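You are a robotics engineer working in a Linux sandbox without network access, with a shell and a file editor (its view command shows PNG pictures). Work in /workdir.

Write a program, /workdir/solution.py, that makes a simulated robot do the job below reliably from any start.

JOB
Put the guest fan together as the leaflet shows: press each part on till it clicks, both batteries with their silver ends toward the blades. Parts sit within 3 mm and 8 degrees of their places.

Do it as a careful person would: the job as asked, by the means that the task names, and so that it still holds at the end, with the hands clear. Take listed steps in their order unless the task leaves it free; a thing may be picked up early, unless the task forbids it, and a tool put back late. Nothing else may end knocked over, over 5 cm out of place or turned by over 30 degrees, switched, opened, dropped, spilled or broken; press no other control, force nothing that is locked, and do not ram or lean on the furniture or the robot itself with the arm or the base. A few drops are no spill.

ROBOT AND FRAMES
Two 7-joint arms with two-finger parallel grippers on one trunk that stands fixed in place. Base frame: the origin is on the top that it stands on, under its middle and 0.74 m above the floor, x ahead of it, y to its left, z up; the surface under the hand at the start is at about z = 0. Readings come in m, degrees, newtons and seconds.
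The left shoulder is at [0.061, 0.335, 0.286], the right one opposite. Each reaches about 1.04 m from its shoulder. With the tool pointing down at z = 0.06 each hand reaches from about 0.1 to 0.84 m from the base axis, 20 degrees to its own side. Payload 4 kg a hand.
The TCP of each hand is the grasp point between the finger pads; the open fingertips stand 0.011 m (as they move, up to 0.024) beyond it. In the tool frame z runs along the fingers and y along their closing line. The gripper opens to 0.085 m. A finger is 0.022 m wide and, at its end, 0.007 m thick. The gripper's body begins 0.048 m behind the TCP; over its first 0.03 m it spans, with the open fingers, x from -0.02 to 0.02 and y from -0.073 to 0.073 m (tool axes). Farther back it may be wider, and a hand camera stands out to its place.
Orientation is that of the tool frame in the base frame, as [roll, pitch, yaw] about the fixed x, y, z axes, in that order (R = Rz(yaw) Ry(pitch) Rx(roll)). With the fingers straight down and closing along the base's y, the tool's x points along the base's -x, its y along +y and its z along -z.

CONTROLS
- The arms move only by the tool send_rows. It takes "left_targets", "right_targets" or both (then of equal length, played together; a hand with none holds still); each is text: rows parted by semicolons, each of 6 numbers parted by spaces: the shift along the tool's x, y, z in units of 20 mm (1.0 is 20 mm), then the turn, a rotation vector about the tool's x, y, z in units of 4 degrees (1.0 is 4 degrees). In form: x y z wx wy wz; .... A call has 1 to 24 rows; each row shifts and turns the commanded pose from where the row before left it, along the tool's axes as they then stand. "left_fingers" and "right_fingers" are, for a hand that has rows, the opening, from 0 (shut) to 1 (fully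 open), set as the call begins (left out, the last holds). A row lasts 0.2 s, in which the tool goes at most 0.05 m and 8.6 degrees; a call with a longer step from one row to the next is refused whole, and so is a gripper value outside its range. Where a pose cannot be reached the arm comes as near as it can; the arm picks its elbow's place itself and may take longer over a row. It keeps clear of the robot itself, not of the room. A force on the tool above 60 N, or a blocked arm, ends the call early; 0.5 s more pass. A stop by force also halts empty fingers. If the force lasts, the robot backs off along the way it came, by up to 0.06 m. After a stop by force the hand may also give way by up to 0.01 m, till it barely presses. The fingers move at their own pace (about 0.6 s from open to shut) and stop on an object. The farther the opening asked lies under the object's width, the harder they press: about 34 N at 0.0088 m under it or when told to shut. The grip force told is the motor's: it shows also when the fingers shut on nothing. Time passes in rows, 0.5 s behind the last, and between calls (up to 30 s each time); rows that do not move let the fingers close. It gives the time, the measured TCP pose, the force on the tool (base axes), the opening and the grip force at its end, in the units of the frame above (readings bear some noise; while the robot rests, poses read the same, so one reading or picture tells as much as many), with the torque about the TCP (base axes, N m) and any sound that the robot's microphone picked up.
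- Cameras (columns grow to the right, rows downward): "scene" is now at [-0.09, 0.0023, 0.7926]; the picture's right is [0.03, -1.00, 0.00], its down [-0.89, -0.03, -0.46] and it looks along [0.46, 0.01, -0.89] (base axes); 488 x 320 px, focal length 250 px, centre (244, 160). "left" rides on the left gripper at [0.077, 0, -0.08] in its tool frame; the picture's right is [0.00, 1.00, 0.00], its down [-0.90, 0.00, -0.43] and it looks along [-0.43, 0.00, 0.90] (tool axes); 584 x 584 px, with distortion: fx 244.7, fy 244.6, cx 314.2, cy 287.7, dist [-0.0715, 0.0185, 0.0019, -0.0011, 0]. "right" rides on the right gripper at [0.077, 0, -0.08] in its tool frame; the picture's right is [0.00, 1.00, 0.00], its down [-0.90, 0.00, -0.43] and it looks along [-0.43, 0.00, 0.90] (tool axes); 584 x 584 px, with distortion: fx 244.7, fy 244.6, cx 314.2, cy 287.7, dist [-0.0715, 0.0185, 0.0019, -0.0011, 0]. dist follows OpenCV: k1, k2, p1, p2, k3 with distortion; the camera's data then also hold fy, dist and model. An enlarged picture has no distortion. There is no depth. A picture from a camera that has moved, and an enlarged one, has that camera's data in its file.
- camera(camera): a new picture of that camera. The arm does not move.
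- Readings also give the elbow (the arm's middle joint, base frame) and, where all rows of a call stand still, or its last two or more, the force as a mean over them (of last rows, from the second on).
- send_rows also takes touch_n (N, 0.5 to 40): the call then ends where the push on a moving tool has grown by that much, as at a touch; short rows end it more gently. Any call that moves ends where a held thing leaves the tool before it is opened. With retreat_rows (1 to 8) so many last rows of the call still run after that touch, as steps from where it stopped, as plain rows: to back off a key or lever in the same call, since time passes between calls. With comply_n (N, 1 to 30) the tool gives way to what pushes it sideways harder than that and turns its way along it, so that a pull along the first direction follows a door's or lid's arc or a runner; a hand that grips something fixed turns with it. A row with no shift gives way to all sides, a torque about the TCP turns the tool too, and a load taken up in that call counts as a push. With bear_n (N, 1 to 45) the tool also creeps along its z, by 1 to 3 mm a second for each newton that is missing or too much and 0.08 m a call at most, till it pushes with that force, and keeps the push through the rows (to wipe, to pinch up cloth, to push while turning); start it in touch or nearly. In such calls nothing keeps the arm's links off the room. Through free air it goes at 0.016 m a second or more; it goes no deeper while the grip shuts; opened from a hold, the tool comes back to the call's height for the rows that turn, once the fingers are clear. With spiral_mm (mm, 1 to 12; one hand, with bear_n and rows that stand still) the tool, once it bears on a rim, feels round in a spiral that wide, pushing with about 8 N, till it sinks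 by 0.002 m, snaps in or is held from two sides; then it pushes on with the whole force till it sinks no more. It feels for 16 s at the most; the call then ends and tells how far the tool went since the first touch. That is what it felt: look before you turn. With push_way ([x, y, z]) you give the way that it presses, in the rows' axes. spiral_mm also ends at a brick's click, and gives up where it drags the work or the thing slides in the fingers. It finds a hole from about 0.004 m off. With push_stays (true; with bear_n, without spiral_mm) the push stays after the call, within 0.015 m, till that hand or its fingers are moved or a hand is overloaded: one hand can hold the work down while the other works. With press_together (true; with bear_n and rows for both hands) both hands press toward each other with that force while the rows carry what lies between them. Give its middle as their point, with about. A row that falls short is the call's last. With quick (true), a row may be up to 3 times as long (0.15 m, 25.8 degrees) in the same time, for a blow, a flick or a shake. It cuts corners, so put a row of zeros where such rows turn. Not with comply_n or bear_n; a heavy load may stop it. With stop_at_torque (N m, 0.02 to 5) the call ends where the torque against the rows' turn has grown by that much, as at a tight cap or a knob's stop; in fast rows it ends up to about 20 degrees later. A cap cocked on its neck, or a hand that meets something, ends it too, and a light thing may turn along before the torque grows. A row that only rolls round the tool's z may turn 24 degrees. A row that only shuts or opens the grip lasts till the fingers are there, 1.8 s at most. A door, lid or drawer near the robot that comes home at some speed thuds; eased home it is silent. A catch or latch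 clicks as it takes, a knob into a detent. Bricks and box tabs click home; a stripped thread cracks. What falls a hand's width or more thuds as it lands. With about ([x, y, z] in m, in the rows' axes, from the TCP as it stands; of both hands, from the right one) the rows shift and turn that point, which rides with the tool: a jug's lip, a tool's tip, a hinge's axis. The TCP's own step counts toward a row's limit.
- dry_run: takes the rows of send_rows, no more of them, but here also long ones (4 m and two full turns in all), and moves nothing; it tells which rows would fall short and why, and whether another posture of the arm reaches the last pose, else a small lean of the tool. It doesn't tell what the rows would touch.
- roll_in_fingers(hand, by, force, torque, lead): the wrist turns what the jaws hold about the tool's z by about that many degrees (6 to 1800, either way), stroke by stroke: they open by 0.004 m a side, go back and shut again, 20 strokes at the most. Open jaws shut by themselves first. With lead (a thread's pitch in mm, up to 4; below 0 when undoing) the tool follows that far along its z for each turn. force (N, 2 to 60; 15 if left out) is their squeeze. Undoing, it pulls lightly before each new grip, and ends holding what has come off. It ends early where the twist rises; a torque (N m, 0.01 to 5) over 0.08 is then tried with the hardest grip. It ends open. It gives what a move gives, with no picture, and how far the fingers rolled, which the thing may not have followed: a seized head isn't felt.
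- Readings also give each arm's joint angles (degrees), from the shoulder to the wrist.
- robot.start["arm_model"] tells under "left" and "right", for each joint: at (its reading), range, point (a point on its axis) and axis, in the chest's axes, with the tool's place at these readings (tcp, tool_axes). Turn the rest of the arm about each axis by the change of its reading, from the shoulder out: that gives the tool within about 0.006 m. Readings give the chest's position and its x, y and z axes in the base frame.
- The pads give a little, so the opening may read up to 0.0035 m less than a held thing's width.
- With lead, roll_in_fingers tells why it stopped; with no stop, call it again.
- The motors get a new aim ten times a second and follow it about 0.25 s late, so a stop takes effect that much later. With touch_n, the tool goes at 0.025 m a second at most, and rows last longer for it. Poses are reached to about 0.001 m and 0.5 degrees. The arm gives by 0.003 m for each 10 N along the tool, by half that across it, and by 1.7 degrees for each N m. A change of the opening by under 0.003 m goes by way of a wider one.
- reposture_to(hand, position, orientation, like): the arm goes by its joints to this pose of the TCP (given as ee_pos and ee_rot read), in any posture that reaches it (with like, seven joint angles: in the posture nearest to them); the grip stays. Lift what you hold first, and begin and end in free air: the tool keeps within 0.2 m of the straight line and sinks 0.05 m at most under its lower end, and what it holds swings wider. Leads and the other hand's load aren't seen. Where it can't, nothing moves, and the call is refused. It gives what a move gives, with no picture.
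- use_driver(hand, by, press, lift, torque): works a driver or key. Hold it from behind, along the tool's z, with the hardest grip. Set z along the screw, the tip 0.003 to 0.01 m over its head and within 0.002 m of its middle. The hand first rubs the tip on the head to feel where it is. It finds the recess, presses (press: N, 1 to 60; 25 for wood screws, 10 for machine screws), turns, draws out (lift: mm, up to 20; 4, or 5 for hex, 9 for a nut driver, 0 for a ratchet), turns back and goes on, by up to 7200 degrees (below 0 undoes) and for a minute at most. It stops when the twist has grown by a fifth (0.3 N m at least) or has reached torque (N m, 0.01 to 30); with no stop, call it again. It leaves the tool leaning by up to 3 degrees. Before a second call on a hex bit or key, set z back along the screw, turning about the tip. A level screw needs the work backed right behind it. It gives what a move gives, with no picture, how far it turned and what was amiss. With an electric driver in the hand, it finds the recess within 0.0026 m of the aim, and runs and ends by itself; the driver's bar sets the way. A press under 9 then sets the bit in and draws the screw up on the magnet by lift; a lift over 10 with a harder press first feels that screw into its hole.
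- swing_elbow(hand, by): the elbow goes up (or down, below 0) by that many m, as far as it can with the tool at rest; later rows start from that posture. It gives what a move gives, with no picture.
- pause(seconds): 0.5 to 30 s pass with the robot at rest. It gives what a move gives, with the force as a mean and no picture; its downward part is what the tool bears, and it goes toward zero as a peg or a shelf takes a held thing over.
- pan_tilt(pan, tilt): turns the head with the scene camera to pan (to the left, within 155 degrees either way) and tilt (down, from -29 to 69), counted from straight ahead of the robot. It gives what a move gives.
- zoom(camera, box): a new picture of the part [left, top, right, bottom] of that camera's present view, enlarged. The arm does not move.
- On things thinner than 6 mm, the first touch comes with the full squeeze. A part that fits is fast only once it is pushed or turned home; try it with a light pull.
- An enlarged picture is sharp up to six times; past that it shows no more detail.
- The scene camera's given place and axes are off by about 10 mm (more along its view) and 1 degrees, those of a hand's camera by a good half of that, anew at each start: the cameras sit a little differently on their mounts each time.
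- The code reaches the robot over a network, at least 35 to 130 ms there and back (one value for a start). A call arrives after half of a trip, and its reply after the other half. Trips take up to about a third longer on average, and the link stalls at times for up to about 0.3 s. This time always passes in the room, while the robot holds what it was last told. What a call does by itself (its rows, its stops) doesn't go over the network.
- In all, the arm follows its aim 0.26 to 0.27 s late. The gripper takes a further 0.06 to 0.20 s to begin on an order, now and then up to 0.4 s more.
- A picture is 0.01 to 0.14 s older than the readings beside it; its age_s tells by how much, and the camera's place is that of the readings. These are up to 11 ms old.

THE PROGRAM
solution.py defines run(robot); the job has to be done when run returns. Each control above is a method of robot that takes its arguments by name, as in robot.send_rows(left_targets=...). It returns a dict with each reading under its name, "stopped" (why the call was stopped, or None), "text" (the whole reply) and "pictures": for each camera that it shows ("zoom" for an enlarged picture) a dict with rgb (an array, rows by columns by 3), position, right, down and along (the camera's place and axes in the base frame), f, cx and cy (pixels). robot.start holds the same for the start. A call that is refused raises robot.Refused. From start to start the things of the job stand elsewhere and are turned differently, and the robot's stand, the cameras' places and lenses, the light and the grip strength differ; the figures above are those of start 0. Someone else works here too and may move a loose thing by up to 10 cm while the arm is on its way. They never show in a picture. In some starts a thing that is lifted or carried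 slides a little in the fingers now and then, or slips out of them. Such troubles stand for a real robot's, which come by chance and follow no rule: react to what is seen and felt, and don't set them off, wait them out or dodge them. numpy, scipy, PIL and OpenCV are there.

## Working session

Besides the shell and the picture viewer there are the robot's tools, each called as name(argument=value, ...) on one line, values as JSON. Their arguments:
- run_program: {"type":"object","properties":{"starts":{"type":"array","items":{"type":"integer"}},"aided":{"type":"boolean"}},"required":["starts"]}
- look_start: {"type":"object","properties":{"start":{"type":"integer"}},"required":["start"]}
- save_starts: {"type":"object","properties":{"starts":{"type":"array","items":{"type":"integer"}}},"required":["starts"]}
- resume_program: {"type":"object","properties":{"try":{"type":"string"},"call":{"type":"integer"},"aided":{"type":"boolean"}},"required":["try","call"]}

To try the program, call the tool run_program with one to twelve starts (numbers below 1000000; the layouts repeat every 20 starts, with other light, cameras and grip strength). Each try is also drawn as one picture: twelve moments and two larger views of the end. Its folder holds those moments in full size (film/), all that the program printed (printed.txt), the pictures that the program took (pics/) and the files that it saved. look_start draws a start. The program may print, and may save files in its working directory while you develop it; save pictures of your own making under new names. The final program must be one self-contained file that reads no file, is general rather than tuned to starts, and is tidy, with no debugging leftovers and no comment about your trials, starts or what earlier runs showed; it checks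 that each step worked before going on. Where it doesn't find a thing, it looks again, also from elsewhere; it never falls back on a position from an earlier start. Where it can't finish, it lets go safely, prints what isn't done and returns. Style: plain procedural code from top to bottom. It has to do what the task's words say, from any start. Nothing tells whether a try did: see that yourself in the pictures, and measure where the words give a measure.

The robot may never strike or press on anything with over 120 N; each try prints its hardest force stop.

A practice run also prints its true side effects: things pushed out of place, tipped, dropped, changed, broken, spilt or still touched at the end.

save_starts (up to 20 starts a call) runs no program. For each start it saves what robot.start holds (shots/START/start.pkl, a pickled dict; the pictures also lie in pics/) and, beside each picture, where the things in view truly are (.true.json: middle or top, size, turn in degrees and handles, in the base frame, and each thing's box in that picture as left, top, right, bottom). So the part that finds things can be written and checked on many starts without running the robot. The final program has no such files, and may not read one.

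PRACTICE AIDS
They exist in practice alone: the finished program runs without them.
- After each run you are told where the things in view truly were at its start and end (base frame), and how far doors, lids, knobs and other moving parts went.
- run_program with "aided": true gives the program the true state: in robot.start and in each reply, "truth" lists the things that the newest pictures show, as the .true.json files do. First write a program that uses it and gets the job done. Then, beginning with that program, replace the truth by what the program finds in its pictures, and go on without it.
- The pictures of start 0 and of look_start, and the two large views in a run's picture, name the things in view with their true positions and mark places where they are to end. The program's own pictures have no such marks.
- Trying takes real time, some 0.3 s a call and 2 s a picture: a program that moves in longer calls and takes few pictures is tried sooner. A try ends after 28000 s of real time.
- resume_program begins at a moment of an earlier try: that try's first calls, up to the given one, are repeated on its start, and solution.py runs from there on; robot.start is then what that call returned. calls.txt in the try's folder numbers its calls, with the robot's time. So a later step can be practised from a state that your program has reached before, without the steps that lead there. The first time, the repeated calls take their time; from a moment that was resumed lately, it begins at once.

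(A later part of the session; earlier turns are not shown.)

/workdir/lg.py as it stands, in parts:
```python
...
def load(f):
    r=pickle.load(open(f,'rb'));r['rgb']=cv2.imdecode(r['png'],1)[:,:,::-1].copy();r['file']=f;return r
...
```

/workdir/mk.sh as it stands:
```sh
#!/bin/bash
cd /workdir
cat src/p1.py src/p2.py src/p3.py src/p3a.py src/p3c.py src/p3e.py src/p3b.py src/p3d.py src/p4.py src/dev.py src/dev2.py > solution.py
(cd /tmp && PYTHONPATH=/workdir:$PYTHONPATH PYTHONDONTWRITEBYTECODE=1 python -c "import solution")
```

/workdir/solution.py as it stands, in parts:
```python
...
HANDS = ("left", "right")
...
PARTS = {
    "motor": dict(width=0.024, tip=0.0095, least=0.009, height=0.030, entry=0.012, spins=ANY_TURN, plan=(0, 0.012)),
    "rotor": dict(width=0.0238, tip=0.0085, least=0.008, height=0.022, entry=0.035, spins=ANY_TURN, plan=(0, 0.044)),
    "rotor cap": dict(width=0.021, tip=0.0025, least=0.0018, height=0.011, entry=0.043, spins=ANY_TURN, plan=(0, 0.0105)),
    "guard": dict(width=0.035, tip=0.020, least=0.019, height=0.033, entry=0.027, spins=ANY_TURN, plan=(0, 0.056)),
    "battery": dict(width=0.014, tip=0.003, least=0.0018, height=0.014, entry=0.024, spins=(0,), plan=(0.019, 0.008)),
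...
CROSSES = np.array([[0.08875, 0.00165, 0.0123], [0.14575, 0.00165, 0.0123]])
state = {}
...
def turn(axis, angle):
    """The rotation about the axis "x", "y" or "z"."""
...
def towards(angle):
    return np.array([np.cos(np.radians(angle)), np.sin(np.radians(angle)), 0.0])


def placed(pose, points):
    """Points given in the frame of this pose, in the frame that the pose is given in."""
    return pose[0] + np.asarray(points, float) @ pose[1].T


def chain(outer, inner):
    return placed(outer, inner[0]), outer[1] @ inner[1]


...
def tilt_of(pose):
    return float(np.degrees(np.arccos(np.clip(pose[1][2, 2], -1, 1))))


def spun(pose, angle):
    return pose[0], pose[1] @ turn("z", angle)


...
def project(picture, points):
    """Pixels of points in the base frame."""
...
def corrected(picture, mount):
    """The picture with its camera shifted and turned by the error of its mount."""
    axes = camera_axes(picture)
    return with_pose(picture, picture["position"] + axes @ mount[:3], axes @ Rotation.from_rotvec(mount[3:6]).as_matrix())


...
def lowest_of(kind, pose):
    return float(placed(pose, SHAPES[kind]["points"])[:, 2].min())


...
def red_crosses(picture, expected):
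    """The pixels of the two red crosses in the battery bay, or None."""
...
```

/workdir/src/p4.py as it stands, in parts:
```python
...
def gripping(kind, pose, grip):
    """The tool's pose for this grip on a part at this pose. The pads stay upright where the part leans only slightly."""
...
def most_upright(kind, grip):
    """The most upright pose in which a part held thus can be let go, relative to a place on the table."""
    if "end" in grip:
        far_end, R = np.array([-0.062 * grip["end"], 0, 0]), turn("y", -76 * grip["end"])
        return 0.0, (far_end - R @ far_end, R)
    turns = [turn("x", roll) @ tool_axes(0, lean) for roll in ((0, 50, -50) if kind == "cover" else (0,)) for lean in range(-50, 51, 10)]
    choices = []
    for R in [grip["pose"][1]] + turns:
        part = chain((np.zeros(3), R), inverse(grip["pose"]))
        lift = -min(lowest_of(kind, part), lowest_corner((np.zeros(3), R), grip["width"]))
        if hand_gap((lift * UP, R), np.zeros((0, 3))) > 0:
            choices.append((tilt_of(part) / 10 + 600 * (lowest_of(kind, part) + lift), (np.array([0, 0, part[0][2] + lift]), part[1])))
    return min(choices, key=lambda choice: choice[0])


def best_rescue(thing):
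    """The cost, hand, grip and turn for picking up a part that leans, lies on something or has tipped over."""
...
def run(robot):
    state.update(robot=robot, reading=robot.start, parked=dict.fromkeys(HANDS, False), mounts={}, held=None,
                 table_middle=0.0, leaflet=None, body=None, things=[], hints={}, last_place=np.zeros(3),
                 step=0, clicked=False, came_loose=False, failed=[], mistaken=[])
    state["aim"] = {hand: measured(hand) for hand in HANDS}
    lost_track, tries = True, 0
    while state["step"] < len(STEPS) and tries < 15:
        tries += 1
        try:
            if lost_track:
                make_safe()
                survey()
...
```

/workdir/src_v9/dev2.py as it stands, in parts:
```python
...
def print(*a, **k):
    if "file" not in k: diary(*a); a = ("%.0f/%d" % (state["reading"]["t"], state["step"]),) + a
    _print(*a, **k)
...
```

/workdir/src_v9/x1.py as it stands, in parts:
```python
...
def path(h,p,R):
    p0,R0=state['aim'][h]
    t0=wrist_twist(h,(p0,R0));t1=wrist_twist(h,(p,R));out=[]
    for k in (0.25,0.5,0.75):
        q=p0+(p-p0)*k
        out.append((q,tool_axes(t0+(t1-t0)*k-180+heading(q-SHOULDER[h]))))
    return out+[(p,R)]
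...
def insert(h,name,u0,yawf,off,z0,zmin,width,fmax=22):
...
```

View /workdir/m.png

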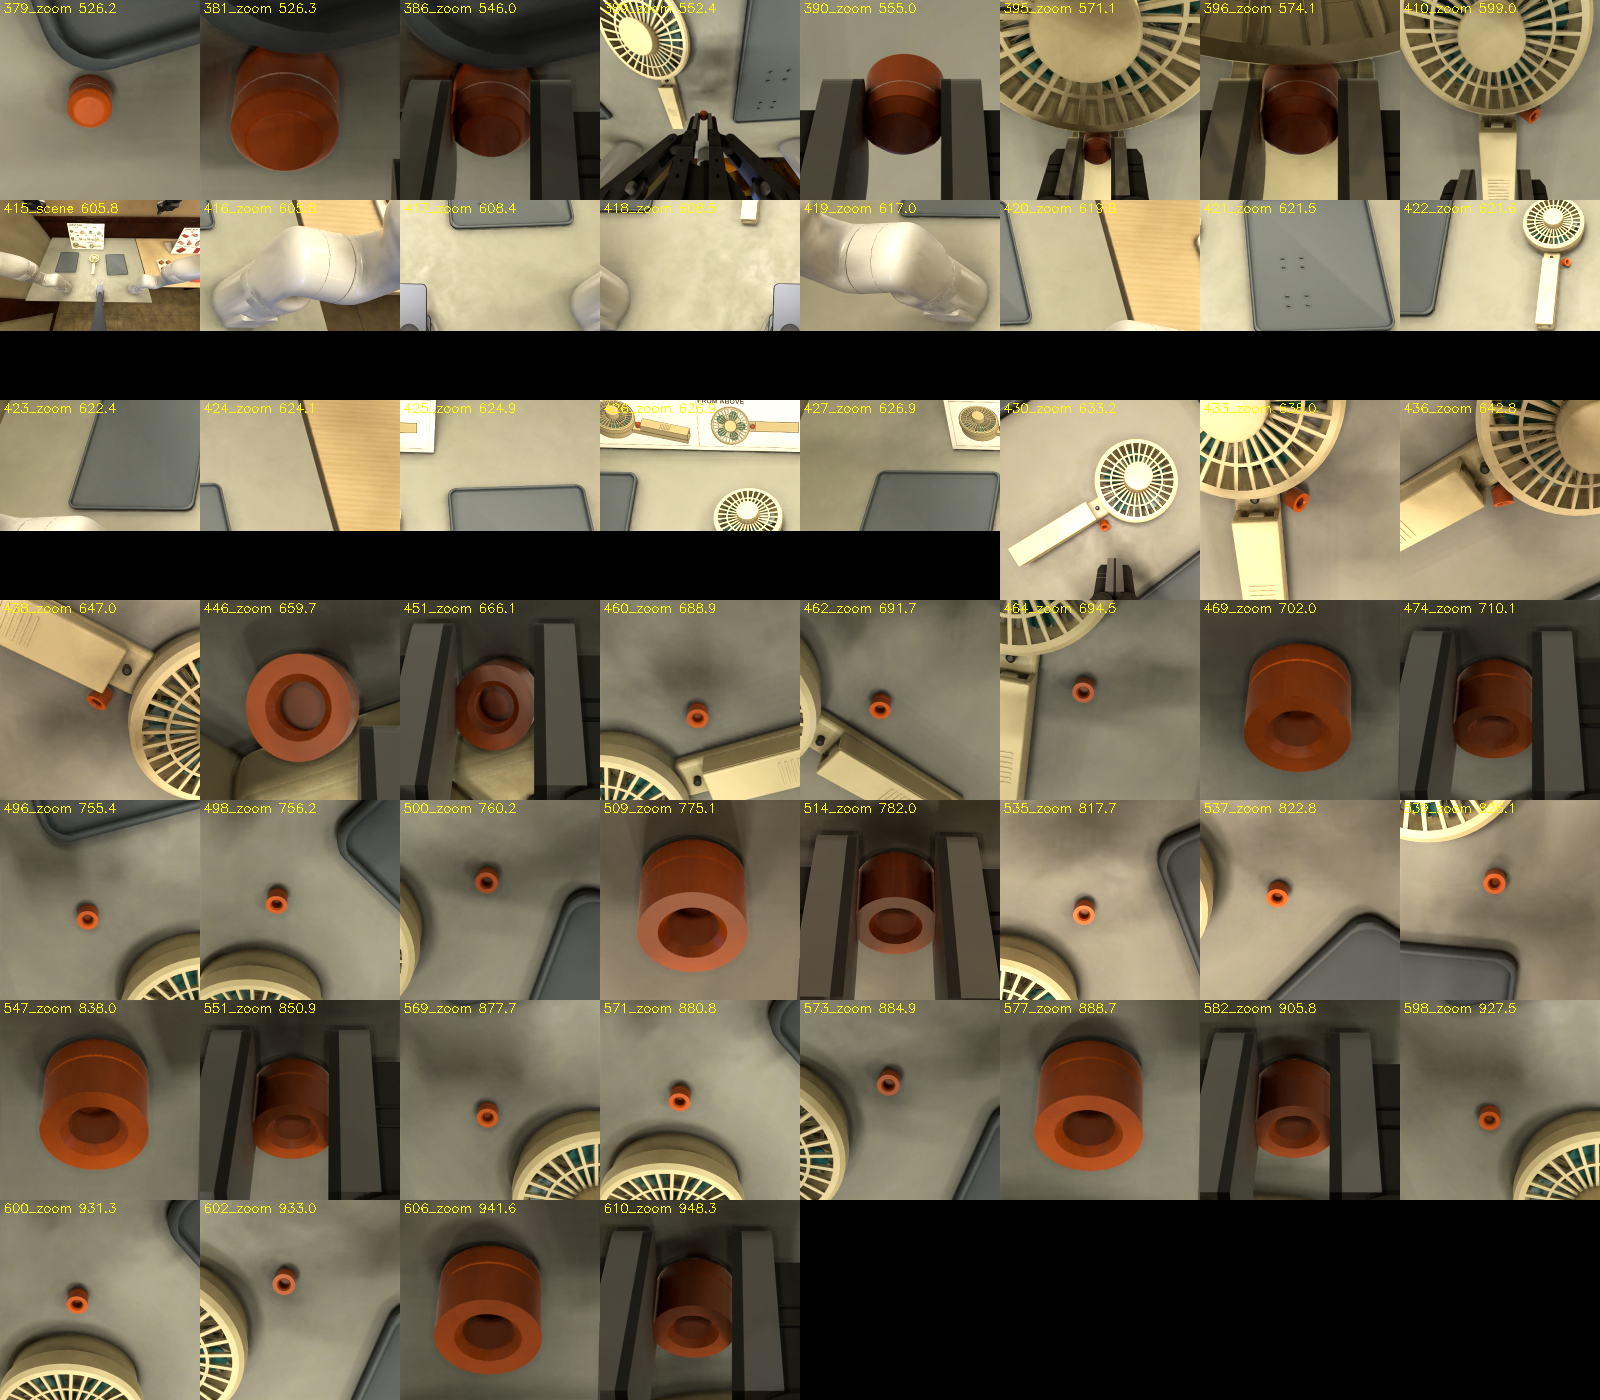

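```bash
cd /workdir && ./mk.sh; cat > /tmp/t.py <<'E'
import sys; sys.path.insert(0,'/workdir')
import numpy as np, solution as S
from solution import *
from builtins import print
np.set_printoptions(precision=3,suppress=True)
state.update(leaflet=None,table_middle=0,failed=[],things=[],step=7,body=(np.array([0.406,0.075,0]),turn("z",178)),parked=dict(left=False,right=True),held=None,hints={})
for kind in ("switch cap","rotor cap","motor"):
  h=PARTS[kind]["height"]; w=PARTS[kind]["width"]
  for pose in ((np.array([0.31,-0.02,h]),turn("x",180)),(np.array([0.31,-0.02,w/2]),turn("x",90)),(np.array([0.31,-0.02,w/2]),turn("y",90)),(np.array([0.31,-0.02,w/2]),turn("y",-90))):
    th=dict(kind=kind,pose=pose); state["things"]=[th]
    cost,hand,grip,spin=best_rescue(th)
    tool=gripping(kind,spun(pose,spin),grip)
    c,p=most_upright(kind,grip)
    t2=chain(p,grip["pose"])
    print(kind,round(tilt_of(pose)),"cost %.1f"%cost,hand,grip["name"][2:],"lean",round(np.degrees(np.arcsin(-tool[1][2,0]))),"->",round(np.degrees(np.arcsin(-t2[1][2,0]))),"tilt",round(tilt_of(p)),"drop",round(lowest_of(kind,p)*1e3,1))
E
cd /tmp; PYTHONDONTWRITEBYTECODE=1 python /tmp/t.py; cd /workdir; cp final_v6.py solution.py; grep -n "switch cap\"" src/p2.py src/p3.py src/p3a.py | head; grep -n "rotor cap\"" src/p2.py src/p3.py src/p3a.py | head; grep -n "def hand_gap" -A14 src/p4.py; grep -n "def lowest_corner" -A6 src/p4.py; grep -l "step=7\|step=6" src/x*.py; cat src/x21.py; cat src/dev2.py
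```

```text
switch cap 180 cost 14.1 left (array([-0.17,  0.  ,  0.98]), array([0., 1., 0.]), 0.004, 0.002) lean 10 -> -50 tilt 120 drop 0.0
switch cap 90 cost 4.5 left (array([-0.94,  0.  , -0.34]), array([0., 1., 0.]), 0, 0.002) lean 20 -> -40 tilt 30 drop 0.0
switch cap 90 cost 4.5 left (array([-0.94,  0.  , -0.34]), array([0., 1., 0.]), 0, 0.002) lean 20 -> -40 tilt 30 drop 0.0
switch cap 90 cost 5.1 left (array([-0.98,  0.  , -0.17]), array([0., 1., 0.]), 0.004, 0.0035) lean 10 -> -50 tilt 30 drop 0.0
rotor cap 180 cost 13.5 left (array([-0.17,  0.  ,  0.98]), array([0., 1., 0.]), 0, 0.002) lean 10 -> -50 tilt 120 drop -0.0
rotor cap 90 cost 2.0 left (array([-0.94,  0.  , -0.34]), array([0., 1., 0.]), 0.007, 0.0035) lean 20 -> -70 tilt 0 drop -0.0
rotor cap 90 cost 2.0 left (array([-0.94,  0.  , -0.34]), array([0., 1., 0.]), 0.007, 0.0035) lean 20 -> -70 tilt 0 drop -0.0
rotor cap 90 cost 3.4 left (array([-0.94,  0.  , -0.34]), array([0., 1., 0.]), 0.007, 0.0035) lean 20 -> -70 tilt 0 drop -0.0
motor 180 cost 9.3 left (array([-0.64,  0.  ,  0.77]), array([0., 1., 0.]), 0, 0.005) lean 40 -> -50 tilt 90 drop 0.0
motor 90 cost 0.9 left (array([-0.94,  0.  , -0.34]), array([0., 1., 0.]), 0.004, 0.005) lean 20 -> -70 tilt 0 drop -0.0
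motor 90 cost 0.9 left (array([-0.94,  0.  , -0.34]), array([0., 1., 0.]), 0.004, 0.005) lean 20 -> -70 tilt 0 drop -0.0
motor 90 cost 2.4 left (array([-0.94,  0.  , -0.34]), array([0., 1., 0.]), 0.004, 0.005) lean 20 -> -70 tilt 0 drop -0.0
src/p3.py:115:    "switch cap": shape([lathe((7, 0), (7, 10.1), (4.7, 12.1))], SOCKET, 0.7),
src/p3.py:132:    "switch cap": outline(circle(7, 12)),
src/p3a.py:132:    if kind == "switch cap":
src/p3a.py:211:        fits = find_parts(picture, masks if kind in ("rotor", "battery", "switch cap") else dict(masks, free=bare), kind)
src/p3.py:110:    "rotor cap": shape([lathe((10.5, 0), (10.5, 9.05), (8.5, 11.1))], SOCKET),
src/p3.py:128:    "rotor cap": outline(circle(10.5, 11)),
src/p3a.py:165:    if kind in ("rotor cap", "motor"):
src/p3a.py:166:        top = placed(pose, np.r_[circle(0.003, 0), circle(0.006, 0)] + {"rotor cap": 0.011, "motor": 0.018}[kind] * UP)
src/p3a.py:169:        return 1.0 if white == (kind == "rotor cap") else 0.7
30:def hand_gap(tool, points):
31-    """How near the gripper's body and its camera come to the table or to these points."""
32-    middles, radii = placed(tool, HAND_BALLS[2:, :3]), HAND_BALLS[2:, 3]
33-    distances = np.linalg.norm(middles[:, None] - points, axis=2).min(1, initial=1.0)
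34-    return float((np.minimum(distances, middles[:, 2] - TRAY_FLOOR) - radii).min())
35-
36-
37-def tallest_under(tool, points):
38-    """The height of the tallest of these points under the held part; 0 if there is none."""
39-    length, radius = PARTS[state["held"]["kind"]]["plan"]
40-    position, axes = chain(tool, state["held"]["in_hand"])
41-    x, y, _ = ((points - position) @ turn("z", heading(axes[:, 0]))).T
42-    return float(points[np.hypot(np.maximum(abs(x) - length, 0), y) < radius + 0.007, 2].max(initial=0.0))
43-
44-
24:def lowest_corner(tool, opening):
25-    """The height of the lowest corner of the fingers."""
26-    corners = [[a * FINGER_HALF_WIDTH, b * (opening / 2 + 0.007), fingertip(opening)] for a in (1, -1) for b in (1, -1)]
27-    return float(placed(tool, corners)[:, 2].min())
28-
29-
30-def hand_gap(tool, points):
src/x4.py
src/x5.py

_trace21, _press21, _fit21 = trace, press, fit_part
OUT = []
def trace(hand, h):
    _trace21(hand, h)
    if state["step"] != 2: return
    F, T = np.array(reading(hand, "wrist_force")), np.array(reading(hand, "torque")); keep = state["reading"]
    M = T + np.cross(measured(hand)[0] - seat_of(0)[0], F); tilt = ""
    if F[2] > 5 and not state.get("second"):
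        call("camera", camera=hand); state["reading"] = keep
        tilt = "".join("t%s" % t["tilt"] for t in state["truth"] if t["name"] == "rotor cap")
    if F[2] > 5 or state["clicked"]: OUT.append("%.1f:%.0f/%.1f/M%.0f%s%s%s" % (h * 1e3, F[2], np.hypot(*F[:2]), np.hypot(*M[:2]) * 100, tilt, "*" * state["clicked"], "P" * state["came_loose"]))
def press(hand, force, above_seat):
    OUT.clear()
    r = _press21(hand, force, above_seat)
    if state["step"] == 2:
        _print("hand tilt %.1f" % (180 - tilt_of(measured(hand))), " ".join(OUT))
        if r and not state["came_loose"]:
            OUT.clear(); state.update(second=1, clicked=False)
            _press21(hand, 13, above_seat); _print("again", " ".join(OUT[-5:])); state["clicked"] = True
    return r
def fit_part(step, careful):
    _fit21(step, careful)
    if step >= 2 and state["clicked"]: state["step"] = 9


clicked = lambda: state["clicked"]
NAMES = {"fan motor": "motor", "five-blade rotor": "rotor", "rotor cap": "rotor cap", "fan guard": "guard", "blue battery": "battery",
         "battery cover": "cover", "switch cap": "switch cap", "fan body": "body"}
DIARY = open("diary.txt", "w")
def diary(*a):
    print("%.0f" % state["reading"]["t"], state["step"], *a, file=DIARY, flush=True)
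def truth_near(kind, p):
    out = []
    for t in state.get("truth") or []:
        if NAMES.get(t["name"]) != kind: continue
        u = towards(t["yaw"]); q = np.r_[t["centre"][:2], t["foot_top_z"][0]] - {"body": 0.0725, "rotor": 0.003}.get(kind, 0) * u
        out.append((np.linalg.norm(q - p), q, t))
    return min(out, key=lambda o: o[0])[1:] if out else (None, None)
def versus(kind, pose, axes=np.eye(3)):
    q, t = truth_near(kind, pose[0])
    return "" if t is None else "T%s yaw%.0f tilt%d" % ((axes.T @ (q - pose[0]) * 1e3).round(1), wrap(t["yaw"] - heading(pose[1][:, 0])), t["tilt"])
def log_found(kind, fits):
    diary("found", kind, [(round(a, 2), (q[0][:2] * 1e3).round().astype(int).tolist()) for a, q in sorted(fits, key=lambda f: -f[0])[:4]])
def log_fit(kind, agreement, pose):
    diary("fit", kind, np.round(agreement, 2), (pose[0] * 1e3).round(1), "yaw%.1f tilt%.1f" % (heading(pose[1][:, 0]), tilt_of(pose)), versus(kind, pose, pose[1] if kind == "body" else np.eye(3)))
def log_seat(agreement, pose):
    s = np.array([STEPS[state["step"]][1], 0, 0]); b = state["body"]
    diary("seat", "%.2f" % agreement, (b[1].T @ (placed(pose, s) - placed(b, s)) * 1e3).round(1)[:2], "yaw%.1f" % wrap(heading(pose[1][:, 0]) - heading(b[1][:, 0])), versus("body", b, b[1]), versus("body", pose, b[1]))
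def log_held(kind, agreement, pose, expected, tool):
    d = lambda q: np.r_[tool[1].T @ (q[0] - expected[0]) * 1e3, np.degrees(Rotation.from_matrix(tool[1].T @ q[1] @ expected[1].T @ tool[1]).as_rotvec())[1]].round(1)
    diary("held", kind, "%.2f" % agreement, d(pose), versus(kind, expected, tool[1]), "w%.1f" % (reading(state["held"]["hand"], "gripper_width") * 1e3))
def log_survey():
    diary("survey", (state["body"][0] * 1e3).round(), [(t["kind"], (t["pose"][0] * 1e3).round().astype(int).tolist()) for t in state["things"]])
_note, _print, _press = note, print, press
def note(*a):
    diary(*a)
def print(*a, **k):
    if "file" not in k: diary(*a); a = ("%.0f/%d" % (state["reading"]["t"], state["step"]),) + a
    _print(*a, **k)
TRACE = []
def trace(hand, h):
    f = state["body"][1].T @ reading(hand, "wrist_force")
    TRACE.append("%.1f:%.0f,%.0f,%.0f%s" % (h * 1e3, *f, "*" * clicked()))
def press(hand, force, above_seat):
    TRACE.clear(); r = _press(hand, force, above_seat); diary("pressed", r, hand, " ".join(TRACE)); return r
np.set_printoptions(suppress=True)
_settle = settle
def settle(hand, pose, **k):
    try:
        return _settle(hand, pose, **k)
    except Trouble:
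        diary("unsettled", hand, "off", ((pose[0] - measured(hand)[0]) * 1e3).round(1), "rot", np.degrees(Rotation.from_matrix(pose[1] @ measured(hand)[1].T).as_rotvec()).round(1),
              "F", reading(hand, "wrist_force"), "q", reading(hand, "joint angles"), "post %.0f" % (post_gap(pose) * 1e3), "z", pose[1][:, 2].round(2), "x", pose[1][:, 0].round(2))
        raise
```

```bash
cd /workdir && python - <<'E'
s=open('src/p4.py').read()
old='''            choices.append((tilt_of(part) / 10 + 600 * (lowest_of(kind, part) + lift), (np.array([0, 0, part[0][2] + lift]), part[1])))
'''
new='''            rolls_back = np.interp(tilt_of(part), [92, 110], [0, 9])
            cost = tilt_of(part) / 10 + rolls_back + 600 * (lowest_of(kind, part) + lift)
            choices.append((cost, (np.array([0, 0, part[0][2] + lift]), part[1])))
'''
assert old in s
s=s.replace(old,new)
s=s.replace('''    """The most upright pose in which a part held thus can be let go, relative to a place on the table."""''',
'''    """The most upright pose in which a part held thus can be let go, relative to a place on the table.

    A part that stood on its head has to be turned right onto its side, or it rolls back.
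    """''')
open('src/p4.py','w').write(s)
E
./mk.sh; cd /tmp; PYTHONDONTWRITEBYTECODE=1 python /tmp/t.py; cd /workdir; sed -i 's/step=0, clicked/step=7, clicked/' solution.py; grep -n "def survey" -A42 src/p3b.py | head -70; sed -n 355,384p runs/077_start311/calls.txt | tr '\n' ';'
```

```text
switch cap 180 cost 16.4 left (array([-0.64,  0.  ,  0.77]), array([0., 1., 0.]), -0.007, 0.002) lean 40 -> -50 tilt 90 drop 8.1
switch cap 90 cost 4.5 left (array([-0.94,  0.  , -0.34]), array([0., 1., 0.]), 0, 0.002) lean 20 -> -40 tilt 30 drop 0.0
switch cap 90 cost 4.5 left (array([-0.94,  0.  , -0.34]), array([0., 1., 0.]), 0, 0.002) lean 20 -> -40 tilt 30 drop 0.0
switch cap 90 cost 5.1 left (array([-0.98,  0.  , -0.17]), array([0., 1., 0.]), 0.004, 0.0035) lean 10 -> -50 tilt 30 drop 0.0
rotor cap 180 cost 14.3 left (array([-0.64,  0.  ,  0.77]), array([0., 1., 0.]), -0.007, 0.002) lean 40 -> -50 tilt 90 drop 4.6
rotor cap 90 cost 2.0 left (array([-0.94,  0.  , -0.34]), array([0., 1., 0.]), 0.007, 0.0035) lean 20 -> -70 tilt 0 drop -0.0
rotor cap 90 cost 2.0 left (array([-0.94,  0.  , -0.34]), array([0., 1., 0.]), 0.007, 0.0035) lean 20 -> -70 tilt 0 drop -0.0
rotor cap 90 cost 3.4 left (array([-0.94,  0.  , -0.34]), array([0., 1., 0.]), 0.007, 0.0035) lean 20 -> -70 tilt 0 drop -0.0
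motor 180 cost 9.3 left (array([-0.64,  0.  ,  0.77]), array([0., 1., 0.]), 0, 0.005) lean 40 -> -50 tilt 90 drop 0.0
motor 90 cost 0.9 left (array([-0.94,  0.  , -0.34]), array([0., 1., 0.]), 0.004, 0.005) lean 20 -> -70 tilt 0 drop -0.0
motor 90 cost 0.9 left (array([-0.94,  0.  , -0.34]), array([0., 1., 0.]), 0.004, 0.005) lean 20 -> -70 tilt 0 drop -0.0
motor 90 cost 2.4 left (array([-0.94,  0.  , -0.34]), array([0., 1., 0.]), 0.004, 0.005) lean 20 -> -70 tilt 0 drop -0.0
355 507.6 s send_rows;356 508.4 s send_rows;357 509.1 s send_rows;358 509.9 s send_rows;359 510.7 s send_rows;360 511.4 s send_rows;361 512.2 s send_rows;362 513.0 s send_rows;363 514.7 s send_rows;364 516.1 s send_rows;365 517.1 s send_rows;366 517.1 s zoom;367 519.0 s send_rows;368 521.5 s send_rows;369 524.7 s reposture_to;370 525.7 s pan_tilt;371 525.8 s camera;372 525.8 s zoom;373 525.9 s zoom;374 525.9 s zoom;375 526.0 s zoom;376 526.0 s zoom;377 526.1 s zoom;378 526.1 s zoom;379 526.2 s zoom;380 526.2 s zoom;381 526.3 s zoom;382 526.3 s zoom;383 526.4 s zoom;384 541.6 s send_rows;
```

```bash
cd /workdir; grep -n "def survey" -A45 solution.py | head -80
```

```text
1415:def survey():
1416-    """Find all that lies on the table with the scene camera, and correct that by a hand's look at the fan."""
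1417-    for hand in HANDS:
1418-        park(hand)
1419-    call("pan_tilt", pan=0, tilt=62)
1420-    view = call("camera", camera="scene")["pictures"]["scene"]
1421-    find_all(patch_from_above("scene", view, np.linspace(0.04, 0.65, 4), np.linspace(-0.62, 0.62, 5)))
1422-    from_afar = state["body"]
1423-    if len(state["mounts"]) == len(HANDS):
1424-        measure_body(*pose_over(placed(from_afar, [0.07, 0, 0]), 0.24))
1425-    for hand in HANDS:
1426-        if hand not in state["mounts"]:
1427-            calibrate(hand)
1428-    error = chain(state["body"], inverse(from_afar))
1429-    for thing in state["things"]:
1430-        thing["pose"] = chain(error, thing["pose"])
1431-    state["hints"] = {kind: [placed(error, place) for place in places] for kind, places in state["hints"].items()}
1432-    if state["leaflet"] is not None:
1433-        state["leaflet"] = chain(error, state["leaflet"])
1434-    log_survey()
1435-
1436-
1437-def look_over(kind, middle):
1438-    """The places in a patch of the table at which a hand's camera sees something like this part."""
1439-    hand, pose = pose_over(middle, 0.33)
1440-    travel(hand, pose, opening=FULL_OPENING, rest=2)
1441-    xs, ys = (middle[axis] + np.array([-0.19, 0, 0.19]) for axis in (0, 1))
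1442-    picture = patch_from_above(hand, hand_view(hand, measured(hand)), xs, ys)
1443-    masks = colour_masks(picture)
1444-    if state["leaflet"] is not None:
1445-        paint_out(picture, masks["free"], placed(state["leaflet"], LEAFLET_CORNERS * [0.6, 1, 0.6]), 8)
1446-    known = len(state["things"])
1447-    find_loose(picture, masks, [kind])
1448-    return [middle_of(kind, thing["pose"]) for thing in state["things"][known:]]
1449-
1450-
1451-def examine(kind, place):
1452-    """Look at a place from three sides. Returns the part of this kind that lies there, however it lies, or None."""
1453-    point = np.r_[place[:2], 0.025]
1454-    options = {hand: [pose_facing(hand, point, 0.2, *way) for way in ((-60, 0), (0, -10), (60, 0))] for hand in HANDS}
1455-    hand = min(HANDS, key=lambda hand: sum(min(cost, 15) for cost, _ in options[hand]) + state["parked"][hand])
1456-    poses, views = [pose for cost, pose in options[hand] if cost < 15], []
1457-    if len(poses) < 2:
1458-        return None
1459-    for pose in poses:
1460-        travel(hand, pose, opening=FULL_OPENING, rest=2)
```

resume_program(try="077_start311", call=396, aided=true)

```text
start 311: the program crashed; ended at 577 s after 16 calls; force stops 0; side effects: none; picture: runs/078_start311/film.png
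truly, at the start (base frame, m): fan body middle [0.329, 0.083, 0.013], turned 179.0 degrees; fan motor middle [0.526, 0.184, 0.015], turned -133.0 degrees; five-blade rotor middle [0.303, 0.432, 0.016], turned -90.0 degrees; rotor cap middle [0.197, 0.353, 0.006], turned 26.0 degrees; fan guard middle [0.449, 0.439, 0.021], turned 56.0 degrees; blue battery middle [0.502, -0.031, 0.007], turned 11.0 degrees; blue battery middle [0.285, -0.264, 0.012], turned -58.0 degrees; battery cover middle [0.283, -0.144, 0.014], turned 115.0 degrees; switch cap middle [0.19, -0.081, 0.006], turned -43.0 degrees; fan handle tray middle [0.347, -0.188, 0.006], turned -87.0 degrees; fan head tray middle [0.371, 0.395, 0.006], turned -90.0 degrees; guest fan leaflet middle [0.663, 0.171, 0.133], turned -91.0 degrees
truly, at the end (base frame, m): fan body middle [0.334, 0.077, 0.013], turned 178.0 degrees; fan motor middle [0.406, 0.075, 0.019], turned -165.0 degrees; five-blade rotor middle [0.407, 0.072, 0.032], turned -84.0 degrees; rotor cap middle [0.406, 0.075, 0.044], turned 70.0 degrees; fan guard middle [0.406, 0.075, 0.037], turned 99.0 degrees; blue battery middle [0.3, 0.078, 0.02], turned 178.0 degrees; battery cover middle [0.272, 0.079, 0.021], turned 178.0 degrees; switch cap middle [0.337, 0.052, 0.008], turned 1.0 degrees
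Traceback (most recent call last):
  File "solution.py", line 2077, in run
    survey()
    ~~~~~~^^
  File "solution.py", line 1427, in survey
    calibrate(hand)
    ~~~~~~~~~^^^^^^
  File "solution.py", line 1359, in calibrate
    cost, pose = pose_facing(hand, crosses.mean(0), *view)
                 ~~~~~~~~~~~^^^^^^^^^^^^^^^^^^^^^^^^^^^^^^
  File "solution.py", line 1344, in pose_facing
    position, axes = camera_in_tool(hand)
                     ~~~~~~~~~~~~~~^^^^^^
  File "solution.py", line 431, in camera_in_tool
    view = start["pictures"][hand]
           ~~~~~~~~~~~~~~~~~^^^^^^
KeyError: 'left'
```

```bash
cd /workdir; cat src/x4.py | head -40; sed -n 425,460p solution.py; sed -n 1340,1414p solution.py; ls runs/077_start311/pics | head -12; cat runs/077_start311/pics/000_left.json; ls shots | head -30; cat src/dev.py | head -60
```

```text
def run(robot):
    state.update(robot=robot, reading=robot.start, heard=[], parked=dict.fromkeys(HANDS, False), leaflet=None, body=None, things=[], held=None, failed=[], step=7, mounts={})
    state["aim"] = {hand: measured(hand) for hand in HANDS}
    h=min(HANDS,key=lambda h:measured(h)[0][2]);state['parked'][HANDS[1-HANDS.index(h)]]=True
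    r=call('camera',camera=h);T=true_things(r['truth']);b=[t for t in T if t['kind']=='body'][0]['pose']
    print([(t['kind'],(placed(inverse(b),t['pose'][0])*1e3).round(1)) for t in T])
    for name,R,tip,u in [('a',tool_axes(0,50),[-0.011,0,0.0238],0.0635)]:
        tool=chain(b,(np.array([u,0,0.024])-R@tip,R))
        travel(h,raised(tool,0.05),opening=0);move(h,[raised(tool,0.014)],step=0.01);settle(h,raised(tool,0.014))
        for i in range(22):
            follow(h,[raised(state['aim'][h],-0.0012)],rest=1)
            t=chain(inverse(b),measured(h));f=b[1].T@reading(h,'wrist_force')
            if np.linalg.norm(f)>1.8: print(i,(placed(t,tip)*1e3).round(1),f.round(1),reading(h,'gripper_width'),state['heard'])
            if push(h)>18 or state['heard']: break
        call('zoom',camera=h,box=[240,220,390,370])
        move(h,[raised(tool,0.05)],step=0.01)
        if state['heard']: break
    print([(t['kind'],(placed(inverse(b),t['pose'][0])*1e3).round(1)) for t in true_things(call('camera',camera=h)['truth'])])
    ray = camera_axes(picture) @ [(pixel[0] - picture["cx"]) / picture["f"], (pixel[1] - picture["cy"]) / picture["f"], 1]
    return picture["position"] + ray * (height - picture["position"][2]) / ray[2]


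def camera_in_tool(hand):
    start = state["robot"].start
    view = start["pictures"][hand]
    return chain(inverse(measured(hand, start)), (view["position"], camera_axes(view)))


def on_hand(hand, picture):
    """A picture of the hand's camera with its true place, the tool's pose, and the fingers that stand in the way."""
    tool = chain((picture["position"], camera_axes(picture)), inverse(camera_in_tool(hand)))
    return dict(corrected(picture, state["mounts"].get(hand, np.zeros(6))), tool=tool,
                in_front=[(tool, finger_planes(reading(hand, "gripper_width")))])


def hand_view(hand, tool):
    """The hand's camera as it stands with the tool at this pose, without taking a picture."""
    return on_hand(hand, with_pose(state["robot"].start["pictures"][hand], *chain(tool, camera_in_tool(hand))))


def close_up(hand, points, margin):
    """An enlarged picture by the hand's camera of these points and of a margin round them."""
    around = np.concatenate([points + margin * towards(angle) for angle in range(0, 360, 45)])
    return on_hand(hand, enlarge(hand, hand_view(hand, measured(hand)), around))


# ---------------------------------------------------------------- shapes

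def circle(radius, height, count=48):
    angles = np.arange(count) * 2 * np.pi / count
    return np.c_[radius * np.cos(angles), radius * np.sin(angles), np.full(count, float(height))]


def lathe(*profile, count=48):


def pose_facing(hand, point, distance, spin, lean, across=0.0, up=0.0):
    """The cost and the easiest pose near this turn and lean that has a point before the hand's camera."""
    position, axes = camera_in_tool(hand)
    choices = []
    for give in (0, 20, -20, 40, -40):
        for bow in (0, -10, 10):
            R = tool_axes(heading(point - SHOULDER[hand]) + 180 + spin + give, lean + bow)
            pose = (point - R @ (position + [up, across, 0] + distance * axes[:, 2]), R)
            choices.append((strain(hand, pose) + abs(give) / 20 + abs(bow) / 10, pose))
    return min(choices, key=lambda choice: choice[0])


def calibrate(hand):
    """Find how the hand's camera really sits, from views of the red crosses from several sides."""
    crosses, views = placed(state["body"], CROSSES), []
    for view in [(0.24, 0, 10), (0.19, 0, 10, 0.06, 0.04), (0.19, 0, 10, -0.06, 0.04), (0.19, 70, 20, 0, 0.02),
                 (0.24, 70, 5, 0.03), (0.23, 0, 22, 0, 0.06), (0.24, -70, 5, -0.03), (0.19, -70, 20, 0, 0.02)]:
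        cost, pose = pose_facing(hand, crosses.mean(0), *view)
        if cost > 8:
            continue
        travel(hand, raised(pose, max(0.0, 0.095 - pose[0][2])), opening=FULL_OPENING, rest=1)
        picture = close_up(hand, crosses, 0.02 if views else 0.045)
        pixels = red_crosses(picture, crosses)
        log("cal", picture, hand=hand, pixels=pixels)
        if pixels is not None:
            if not views:
                crosses = np.array([ray_to_plane(picture, pixel, CROSSES[0, 2]) for pixel in pixels])
            views.append((picture, pixels))
    if len(views) < 5:
        state["mistaken"].append(("body", state["body"][0]))
        raise Trouble("the %s hand does not see the marks on the fan" % hand)

    def misses(x):
        body = (np.array([x[6], x[7], 0.0]), turn("z", np.degrees(x[8])))
        seen = [(project(corrected(picture, x), placed(body, CROSSES)) - pixels) / picture["f"] * 0.2 for picture, pixels in views]
        return np.r_[np.ravel(seen) / 0.0001, x[:3] / 0.007, x[3:6] / 0.012]

    yaw = heading(crosses[1] - crosses[0])
    head = crosses[0] - turn("z", yaw) @ CROSSES[0]
    solved = least_squares(misses, np.r_[np.zeros(6), head[:2], np.radians(yaw)], x_scale=1e-3, loss="soft_l1")
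    if len(views) < 8 or np.sort(abs(solved.fun))[-3] > 3: note("cal", hand, len(views), (solved.x[:6] * 1e3).round(1), "res", np.sort(abs(solved.fun[:-6]))[[len(views) * 2, -3, -1]].round(1))
    if np.sort(abs(solved.fun))[-3] > 5:
        raise Trouble("the views of the %s hand do not agree" % hand)
    state["mounts"][hand] = solved.x[:6]
    state["body"] = (np.array([solved.x[6], solved.x[7], 0.0]), turn("z", np.degrees(solved.x[8])))


# ---------------------------------------------------------------- surveying the table

def patch_from_above(camera, view, xs, ys):
    """A part of the table seen from above, joined from an enlarged picture for each cell of this grid."""
    cells = [block(x0 - 0.015, x1 + 0.015, y0 - 0.015, y1 + 0.015, 0, 0.01) for x0, x1 in zip(xs, xs[1:]) for y0, y1 in zip(ys, ys[1:])]
    tiles = [enlarge(camera, view, cell) for cell in cells]
    if camera in HANDS:
        tiles = [on_hand(camera, tile) for tile in tiles]
    picture = from_above(tiles, (xs[0] - 0.02, xs[-1] + 0.02), (ys[0] - 0.02, ys[-1] + 0.02))
    log("top", picture)
    return picture


def pose_over(point, distance):
    """The hand and its easiest pose for having this point before its camera."""
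    choices = []
    for hand in HANDS:
        for spin in range(-90, 91, 30):
            for lean in (0, 12, 25):
                R = tool_axes(heading(point - SHOULDER[hand]) + 180 + spin, lean)
                camera = chain((np.zeros(3), R), camera_in_tool(hand))
                pose = (point - camera[0] - distance * camera[1][:, 2], R)
                choices.append((strain(hand, pose) + abs(spin) / 60 + (25 - lean) / 25 + np.linalg.norm(point - SHOULDER[hand]), hand, pose))
    return min(choices, key=lambda choice: choice[0])[1:]


000_left.json
000_left.png
000_right.json
000_right.png
000_scene.json
000_scene.png
011_scene.json
011_scene.png
012_zoom.json
012_zoom.png
013_zoom.json
013_zoom.png
{"position": [0.3474, 0.4337, 0.4009], "right": [0.0013, 1.0, -0.0018], "down": [0.903, -0.0005, 0.4296], "along": [0.4296, -0.0021, -0.903], "f": 244.7, "cx": 314.2, "cy": 287.7, "fy": 244.6, "dist": [-0.0715, 0.0185, 0.0019, -0.0011, 0], "model": "radial", "age_s": 0.08}0
1
10
11
12
13
14
15
16
17
18
19
2
3
4
5
6
7
8
9


import pickle
LOG = []
def note(*a):
    print("  %.0f" % state["reading"]["t"], *a)
def log(tag, picture, **more):
    rec = {k: v for k, v in picture.items() if k not in ("rgb", "cache")}
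    rec.update(png=cv2.imencode(".png", picture["rgb"][:, :, ::-1])[1], tag=tag, t=state["reading"]["t"], step=state["step"],
               truth=state.get("truth"), body=state["body"], **more)
    if state["held"]: rec["held"] = dict(state["held"])
    with open("log%03d_%s.pkl" % (len(LOG), tag), "wb") as f: pickle.dump(rec, f)
    LOG.append(tag)
_call = call
def call(control, **arguments):
    reply = _call(control, **arguments)
    if "truth" in reply and control in ("camera", "zoom"): state["truth"] = reply["truth"]
    if "left_elbow" in reply:
        for h in HANDS:
            e = reply[h + "_elbow"]
            if (e[2] < 0.3 or abs(e[1]) > 0.5) and not state.get("warned" + h) == state["step"]:
                state["warned" + h] = state["step"]; note("ELBOW", h, e, round(wrist_twist(h, measured(h))))
    for l in reply["text"].splitlines():
        if "reach" in l and control != "swing_elbow": note("TEXT", control, l[:420], [(measured(h)[0] * 1e3).round().tolist() for h in HANDS])
        if l.startswith("heard"): note(l, control, [round(reply[h + "_wrist_force"][2]) for h in HANDS] if "left_elbow" in reply else "")
    return reply
```

```bash
cd /workdir; grep -l "mounts" src/x*.py | tr '\n' ' '; grep -n "def red_crosses" -A24 solution.py | head -40; grep -n "^def enlarge" -A10 solution.py; cat > /tmp/c.py <<'E'
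import sys,glob,json; sys.path.insert(0,'/workdir')
from solution import *
from builtins import print
body=(np.array([0.329,0.083,0])-0.0725*towards(179),turn("z",179))
views=[]
for f in sorted(glob.glob('/workdir/runs/077_start311/pics/*_zoom.json'))[12:30]:
    p={k:(np.array(v) if isinstance(v,list) else v) for k,v in json.load(open(f)).items()}; p["rgb"]=cv2.imread(f[:-4]+'png')[:,:,::-1].copy(); p["in_front"]=[]; p["cache"]={}
    try: px=red_crosses(p,placed(body,CROSSES))
    except Exception as e: px=None; print(e)
    print(f[-13:],p["position"],px is not None)
    views.append((p,px))
for vs in (views[:8],views[8:16]):
    vs=[v for v in vs if v[1] is not None]
    def misses(x):
        b=(np.array([x[6],x[7],0.0]),turn("z",np.degrees(x[8])))
        return np.r_[np.ravel([(project(corrected(p,x),placed(b,CROSSES))-px)/p["f"]*0.2 for p,px in vs])/0.0001,x[:3]/0.007,x[3:6]/0.012]
    s=least_squares(misses,np.r_[np.zeros(6),body[0][:2],np.radians(179)],x_scale=1e-3,loss="soft_l1")
    print(len(vs),s.x.round(6).tolist(),np.sort(abs(s.fun))[-3:])
E
cd /tmp; PYTHONDONTWRITEBYTECODE=1 python /tmp/c.py
```

```text
src/x10.py src/x17.py src/x18.py src/x19.py src/x20.py src/x22.py src/x23.py src/x4.py src/x5.py src/x6.py src/x7.py src/x8.py src/x9.py 1325:def red_crosses(picture, expected):
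1326-    """The pixels of the two red crosses in the battery bay, or None."""
1327-    rgb = cv2.GaussianBlur(picture["rgb"].astype(np.float32), (0, 0), 0.8) + 2
1328-    redness = np.log(rgb[..., 0] / rgb[..., 1])
1329-    count, labels, stats, middles = cv2.connectedComponentsWithStats((redness - np.median(redness) > 0.5).astype(np.uint8))
1330-    scale = picture["f"] / ((expected.mean(0) - picture["position"]) @ picture["along"])
1331-    spots = []
1332-    for i in range(1, count):
1333-        _, green, blue = np.median(rgb[labels == i], axis=0)
1334-        if 0.5 < stats[i, cv2.CC_STAT_AREA] / scale ** 2 / 28e-6 < 1.7 and blue > 0.6 * green:
1335-            spots.append(middles[i])
1336-    span = np.diff(project(picture, expected), axis=0)[0]
1337-    pairs = [(np.linalg.norm(b - a - span), np.array([a, b])) for a in spots for b in spots]
1338-    miss, pair = min(pairs, key=lambda pair: pair[0], default=(np.inf, None))
1339-    return pair if miss < 0.25 * np.linalg.norm(span) else None
1340-
1341-
1342-def pose_facing(hand, point, distance, spin, lean, across=0.0, up=0.0):
1343-    """The cost and the easiest pose near this turn and lean that has a point before the hand's camera."""
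1344-    position, axes = camera_in_tool(hand)
1345-    choices = []
1346-    for give in (0, 20, -20, 40, -40):
1347-        for bow in (0, -10, 10):
1348-            R = tool_axes(heading(point - SHOULDER[hand]) + 180 + spin + give, lean + bow)
1349-            pose = (point - R @ (position + [up, across, 0] + distance * axes[:, 2]), R)
412:def enlarge(camera, view, points):
413-    """An enlarged picture of that camera that holds these points."""
414-    height, width = view["rgb"].shape[:2]
415-    pixels = project(view, points)
416-    low, high = pixels.min(0), pixels.max(0)
417-    half = np.clip((high - low) / 2, 8, [width / 2, height / 2])
418-    middle = np.clip((low + high) / 2, half, [width, height] - half)
419-    box = [int(round(v)) for v in np.r_[middle - half, middle + half]]
420-    return call("zoom", camera=camera, box=box)["pictures"]["zoom"]
421-
422-
027_zoom.json [0.3329 0.0326 0.2437] True
030_zoom.json [0.3551 0.0985 0.1825] True
032_zoom.json [0.2661 0.0169 0.1832] True
036_zoom.json [0.283  0.0864 0.1955] True
038_zoom.json [0.3497 0.1452 0.2359] True
040_zoom.json [0.2784 0.0881 0.2229] True
044_zoom.json [0.2173 0.0291 0.2366] True
049_zoom.json [0.2827 0.09   0.1948] True
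060_zoom.json [0.3165 0.1358 0.2421] True
062_zoom.json [0.233  0.1146 0.1871] True
064_zoom.json [0.3392 0.0575 0.1864] True
070_zoom.json [0.2807 0.0766 0.1962] True
073_zoom.json [0.2026 0.1172 0.237 ] True
075_zoom.json [0.2784 0.0724 0.2237] True
078_zoom.json [0.3594 0.0338 0.2365] True
080_zoom.json [0.2796 0.0748 0.1984] True
083_zoom.json [0.5703 0.2088 0.2161] False
085_zoom.json [0.5686 0.2073 0.1602] False
8 [0.006453, -0.006466, -0.008447, -0.000293, -0.005074, -0.001019, 0.401363, 0.08095, 3.128702] [1.30293218 1.68649485 1.7790488 ]
8 [-0.000601, -0.003727, -0.003404, 0.007659, 0.011379, -0.015922, 0.401483, 0.081072, 3.127946] [2.37481014 2.47763408 2.72487124]
```

```bash
cd /workdir; cat > src/x24.py <<'E'

MOUNTS = dict(left=np.array([0.006453, -0.006466, -0.008447, -0.000293, -0.005074, -0.001019]), right=np.array([-0.000601, -0.003727, -0.003404, 0.007659, 0.011379, -0.015922]))
_run24 = run
def run(robot):
    class Proxy:
        def __getattr__(self, name): return getattr(robot, name)
    proxy = Proxy()
    start = robot.pause(seconds=1)
    start["pictures"] = {hand: robot.camera(camera=hand)["pictures"][hand] for hand in HANDS}
    proxy.start = start
    _run24(proxy)
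E
cat > mk24.sh <<'E'
cd /workdir; ./mk.sh; sed -i 's/step=0, clicked/step=7, clicked/; s/mounts={}, held/mounts=MOUNTS, held/; s/last_place=np.zeros(3)/last_place=np.array([0.342, 0.077, 0.012])/; s/tries < 15/tries < 5/' solution.py; cat src/x24.py >> solution.py
E
bash mk24.sh
```

```text
(no output)
```

resume_program(try="077_start311", call=396, aided=true)

```text
start 311: the program ran to its end; ended at 796 s after 135 calls; force stops 0; side effects: none; picture: runs/079_start311/film.png
truly, at the start (base frame, m): fan body middle [0.329, 0.083, 0.013], turned 179.0 degrees; fan motor middle [0.526, 0.184, 0.015], turned -133.0 degrees; five-blade rotor middle [0.303, 0.432, 0.016], turned -90.0 degrees; rotor cap middle [0.197, 0.353, 0.006], turned 26.0 degrees; fan guard middle [0.449, 0.439, 0.021], turned 56.0 degrees; blue battery middle [0.502, -0.031, 0.007], turned 11.0 degrees; blue battery middle [0.285, -0.264, 0.012], turned -58.0 degrees; battery cover middle [0.283, -0.144, 0.014], turned 115.0 degrees; switch cap middle [0.19, -0.081, 0.006], turned -43.0 degrees; fan handle tray middle [0.347, -0.188, 0.006], turned -87.0 degrees; fan head tray middle [0.371, 0.395, 0.006], turned -90.0 degrees; guest fan leaflet middle [0.663, 0.171, 0.133], turned -91.0 degrees
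truly, at the end (base frame, m): fan body middle [0.334, 0.077, 0.013], turned 178.0 degrees; fan motor middle [0.406, 0.075, 0.019], turned -165.0 degrees; five-blade rotor middle [0.407, 0.072, 0.032], turned -84.0 degrees; fan guard middle [0.406, 0.075, 0.037], turned 99.0 degrees; battery cover middle [0.272, 0.079, 0.021], turned 178.0 degrees; switch cap middle [0.342, 0.077, 0.018], turned 63.0 degrees
614/7 Trying again: the switch cap is not where it was
796/8 The fan is put together.
```

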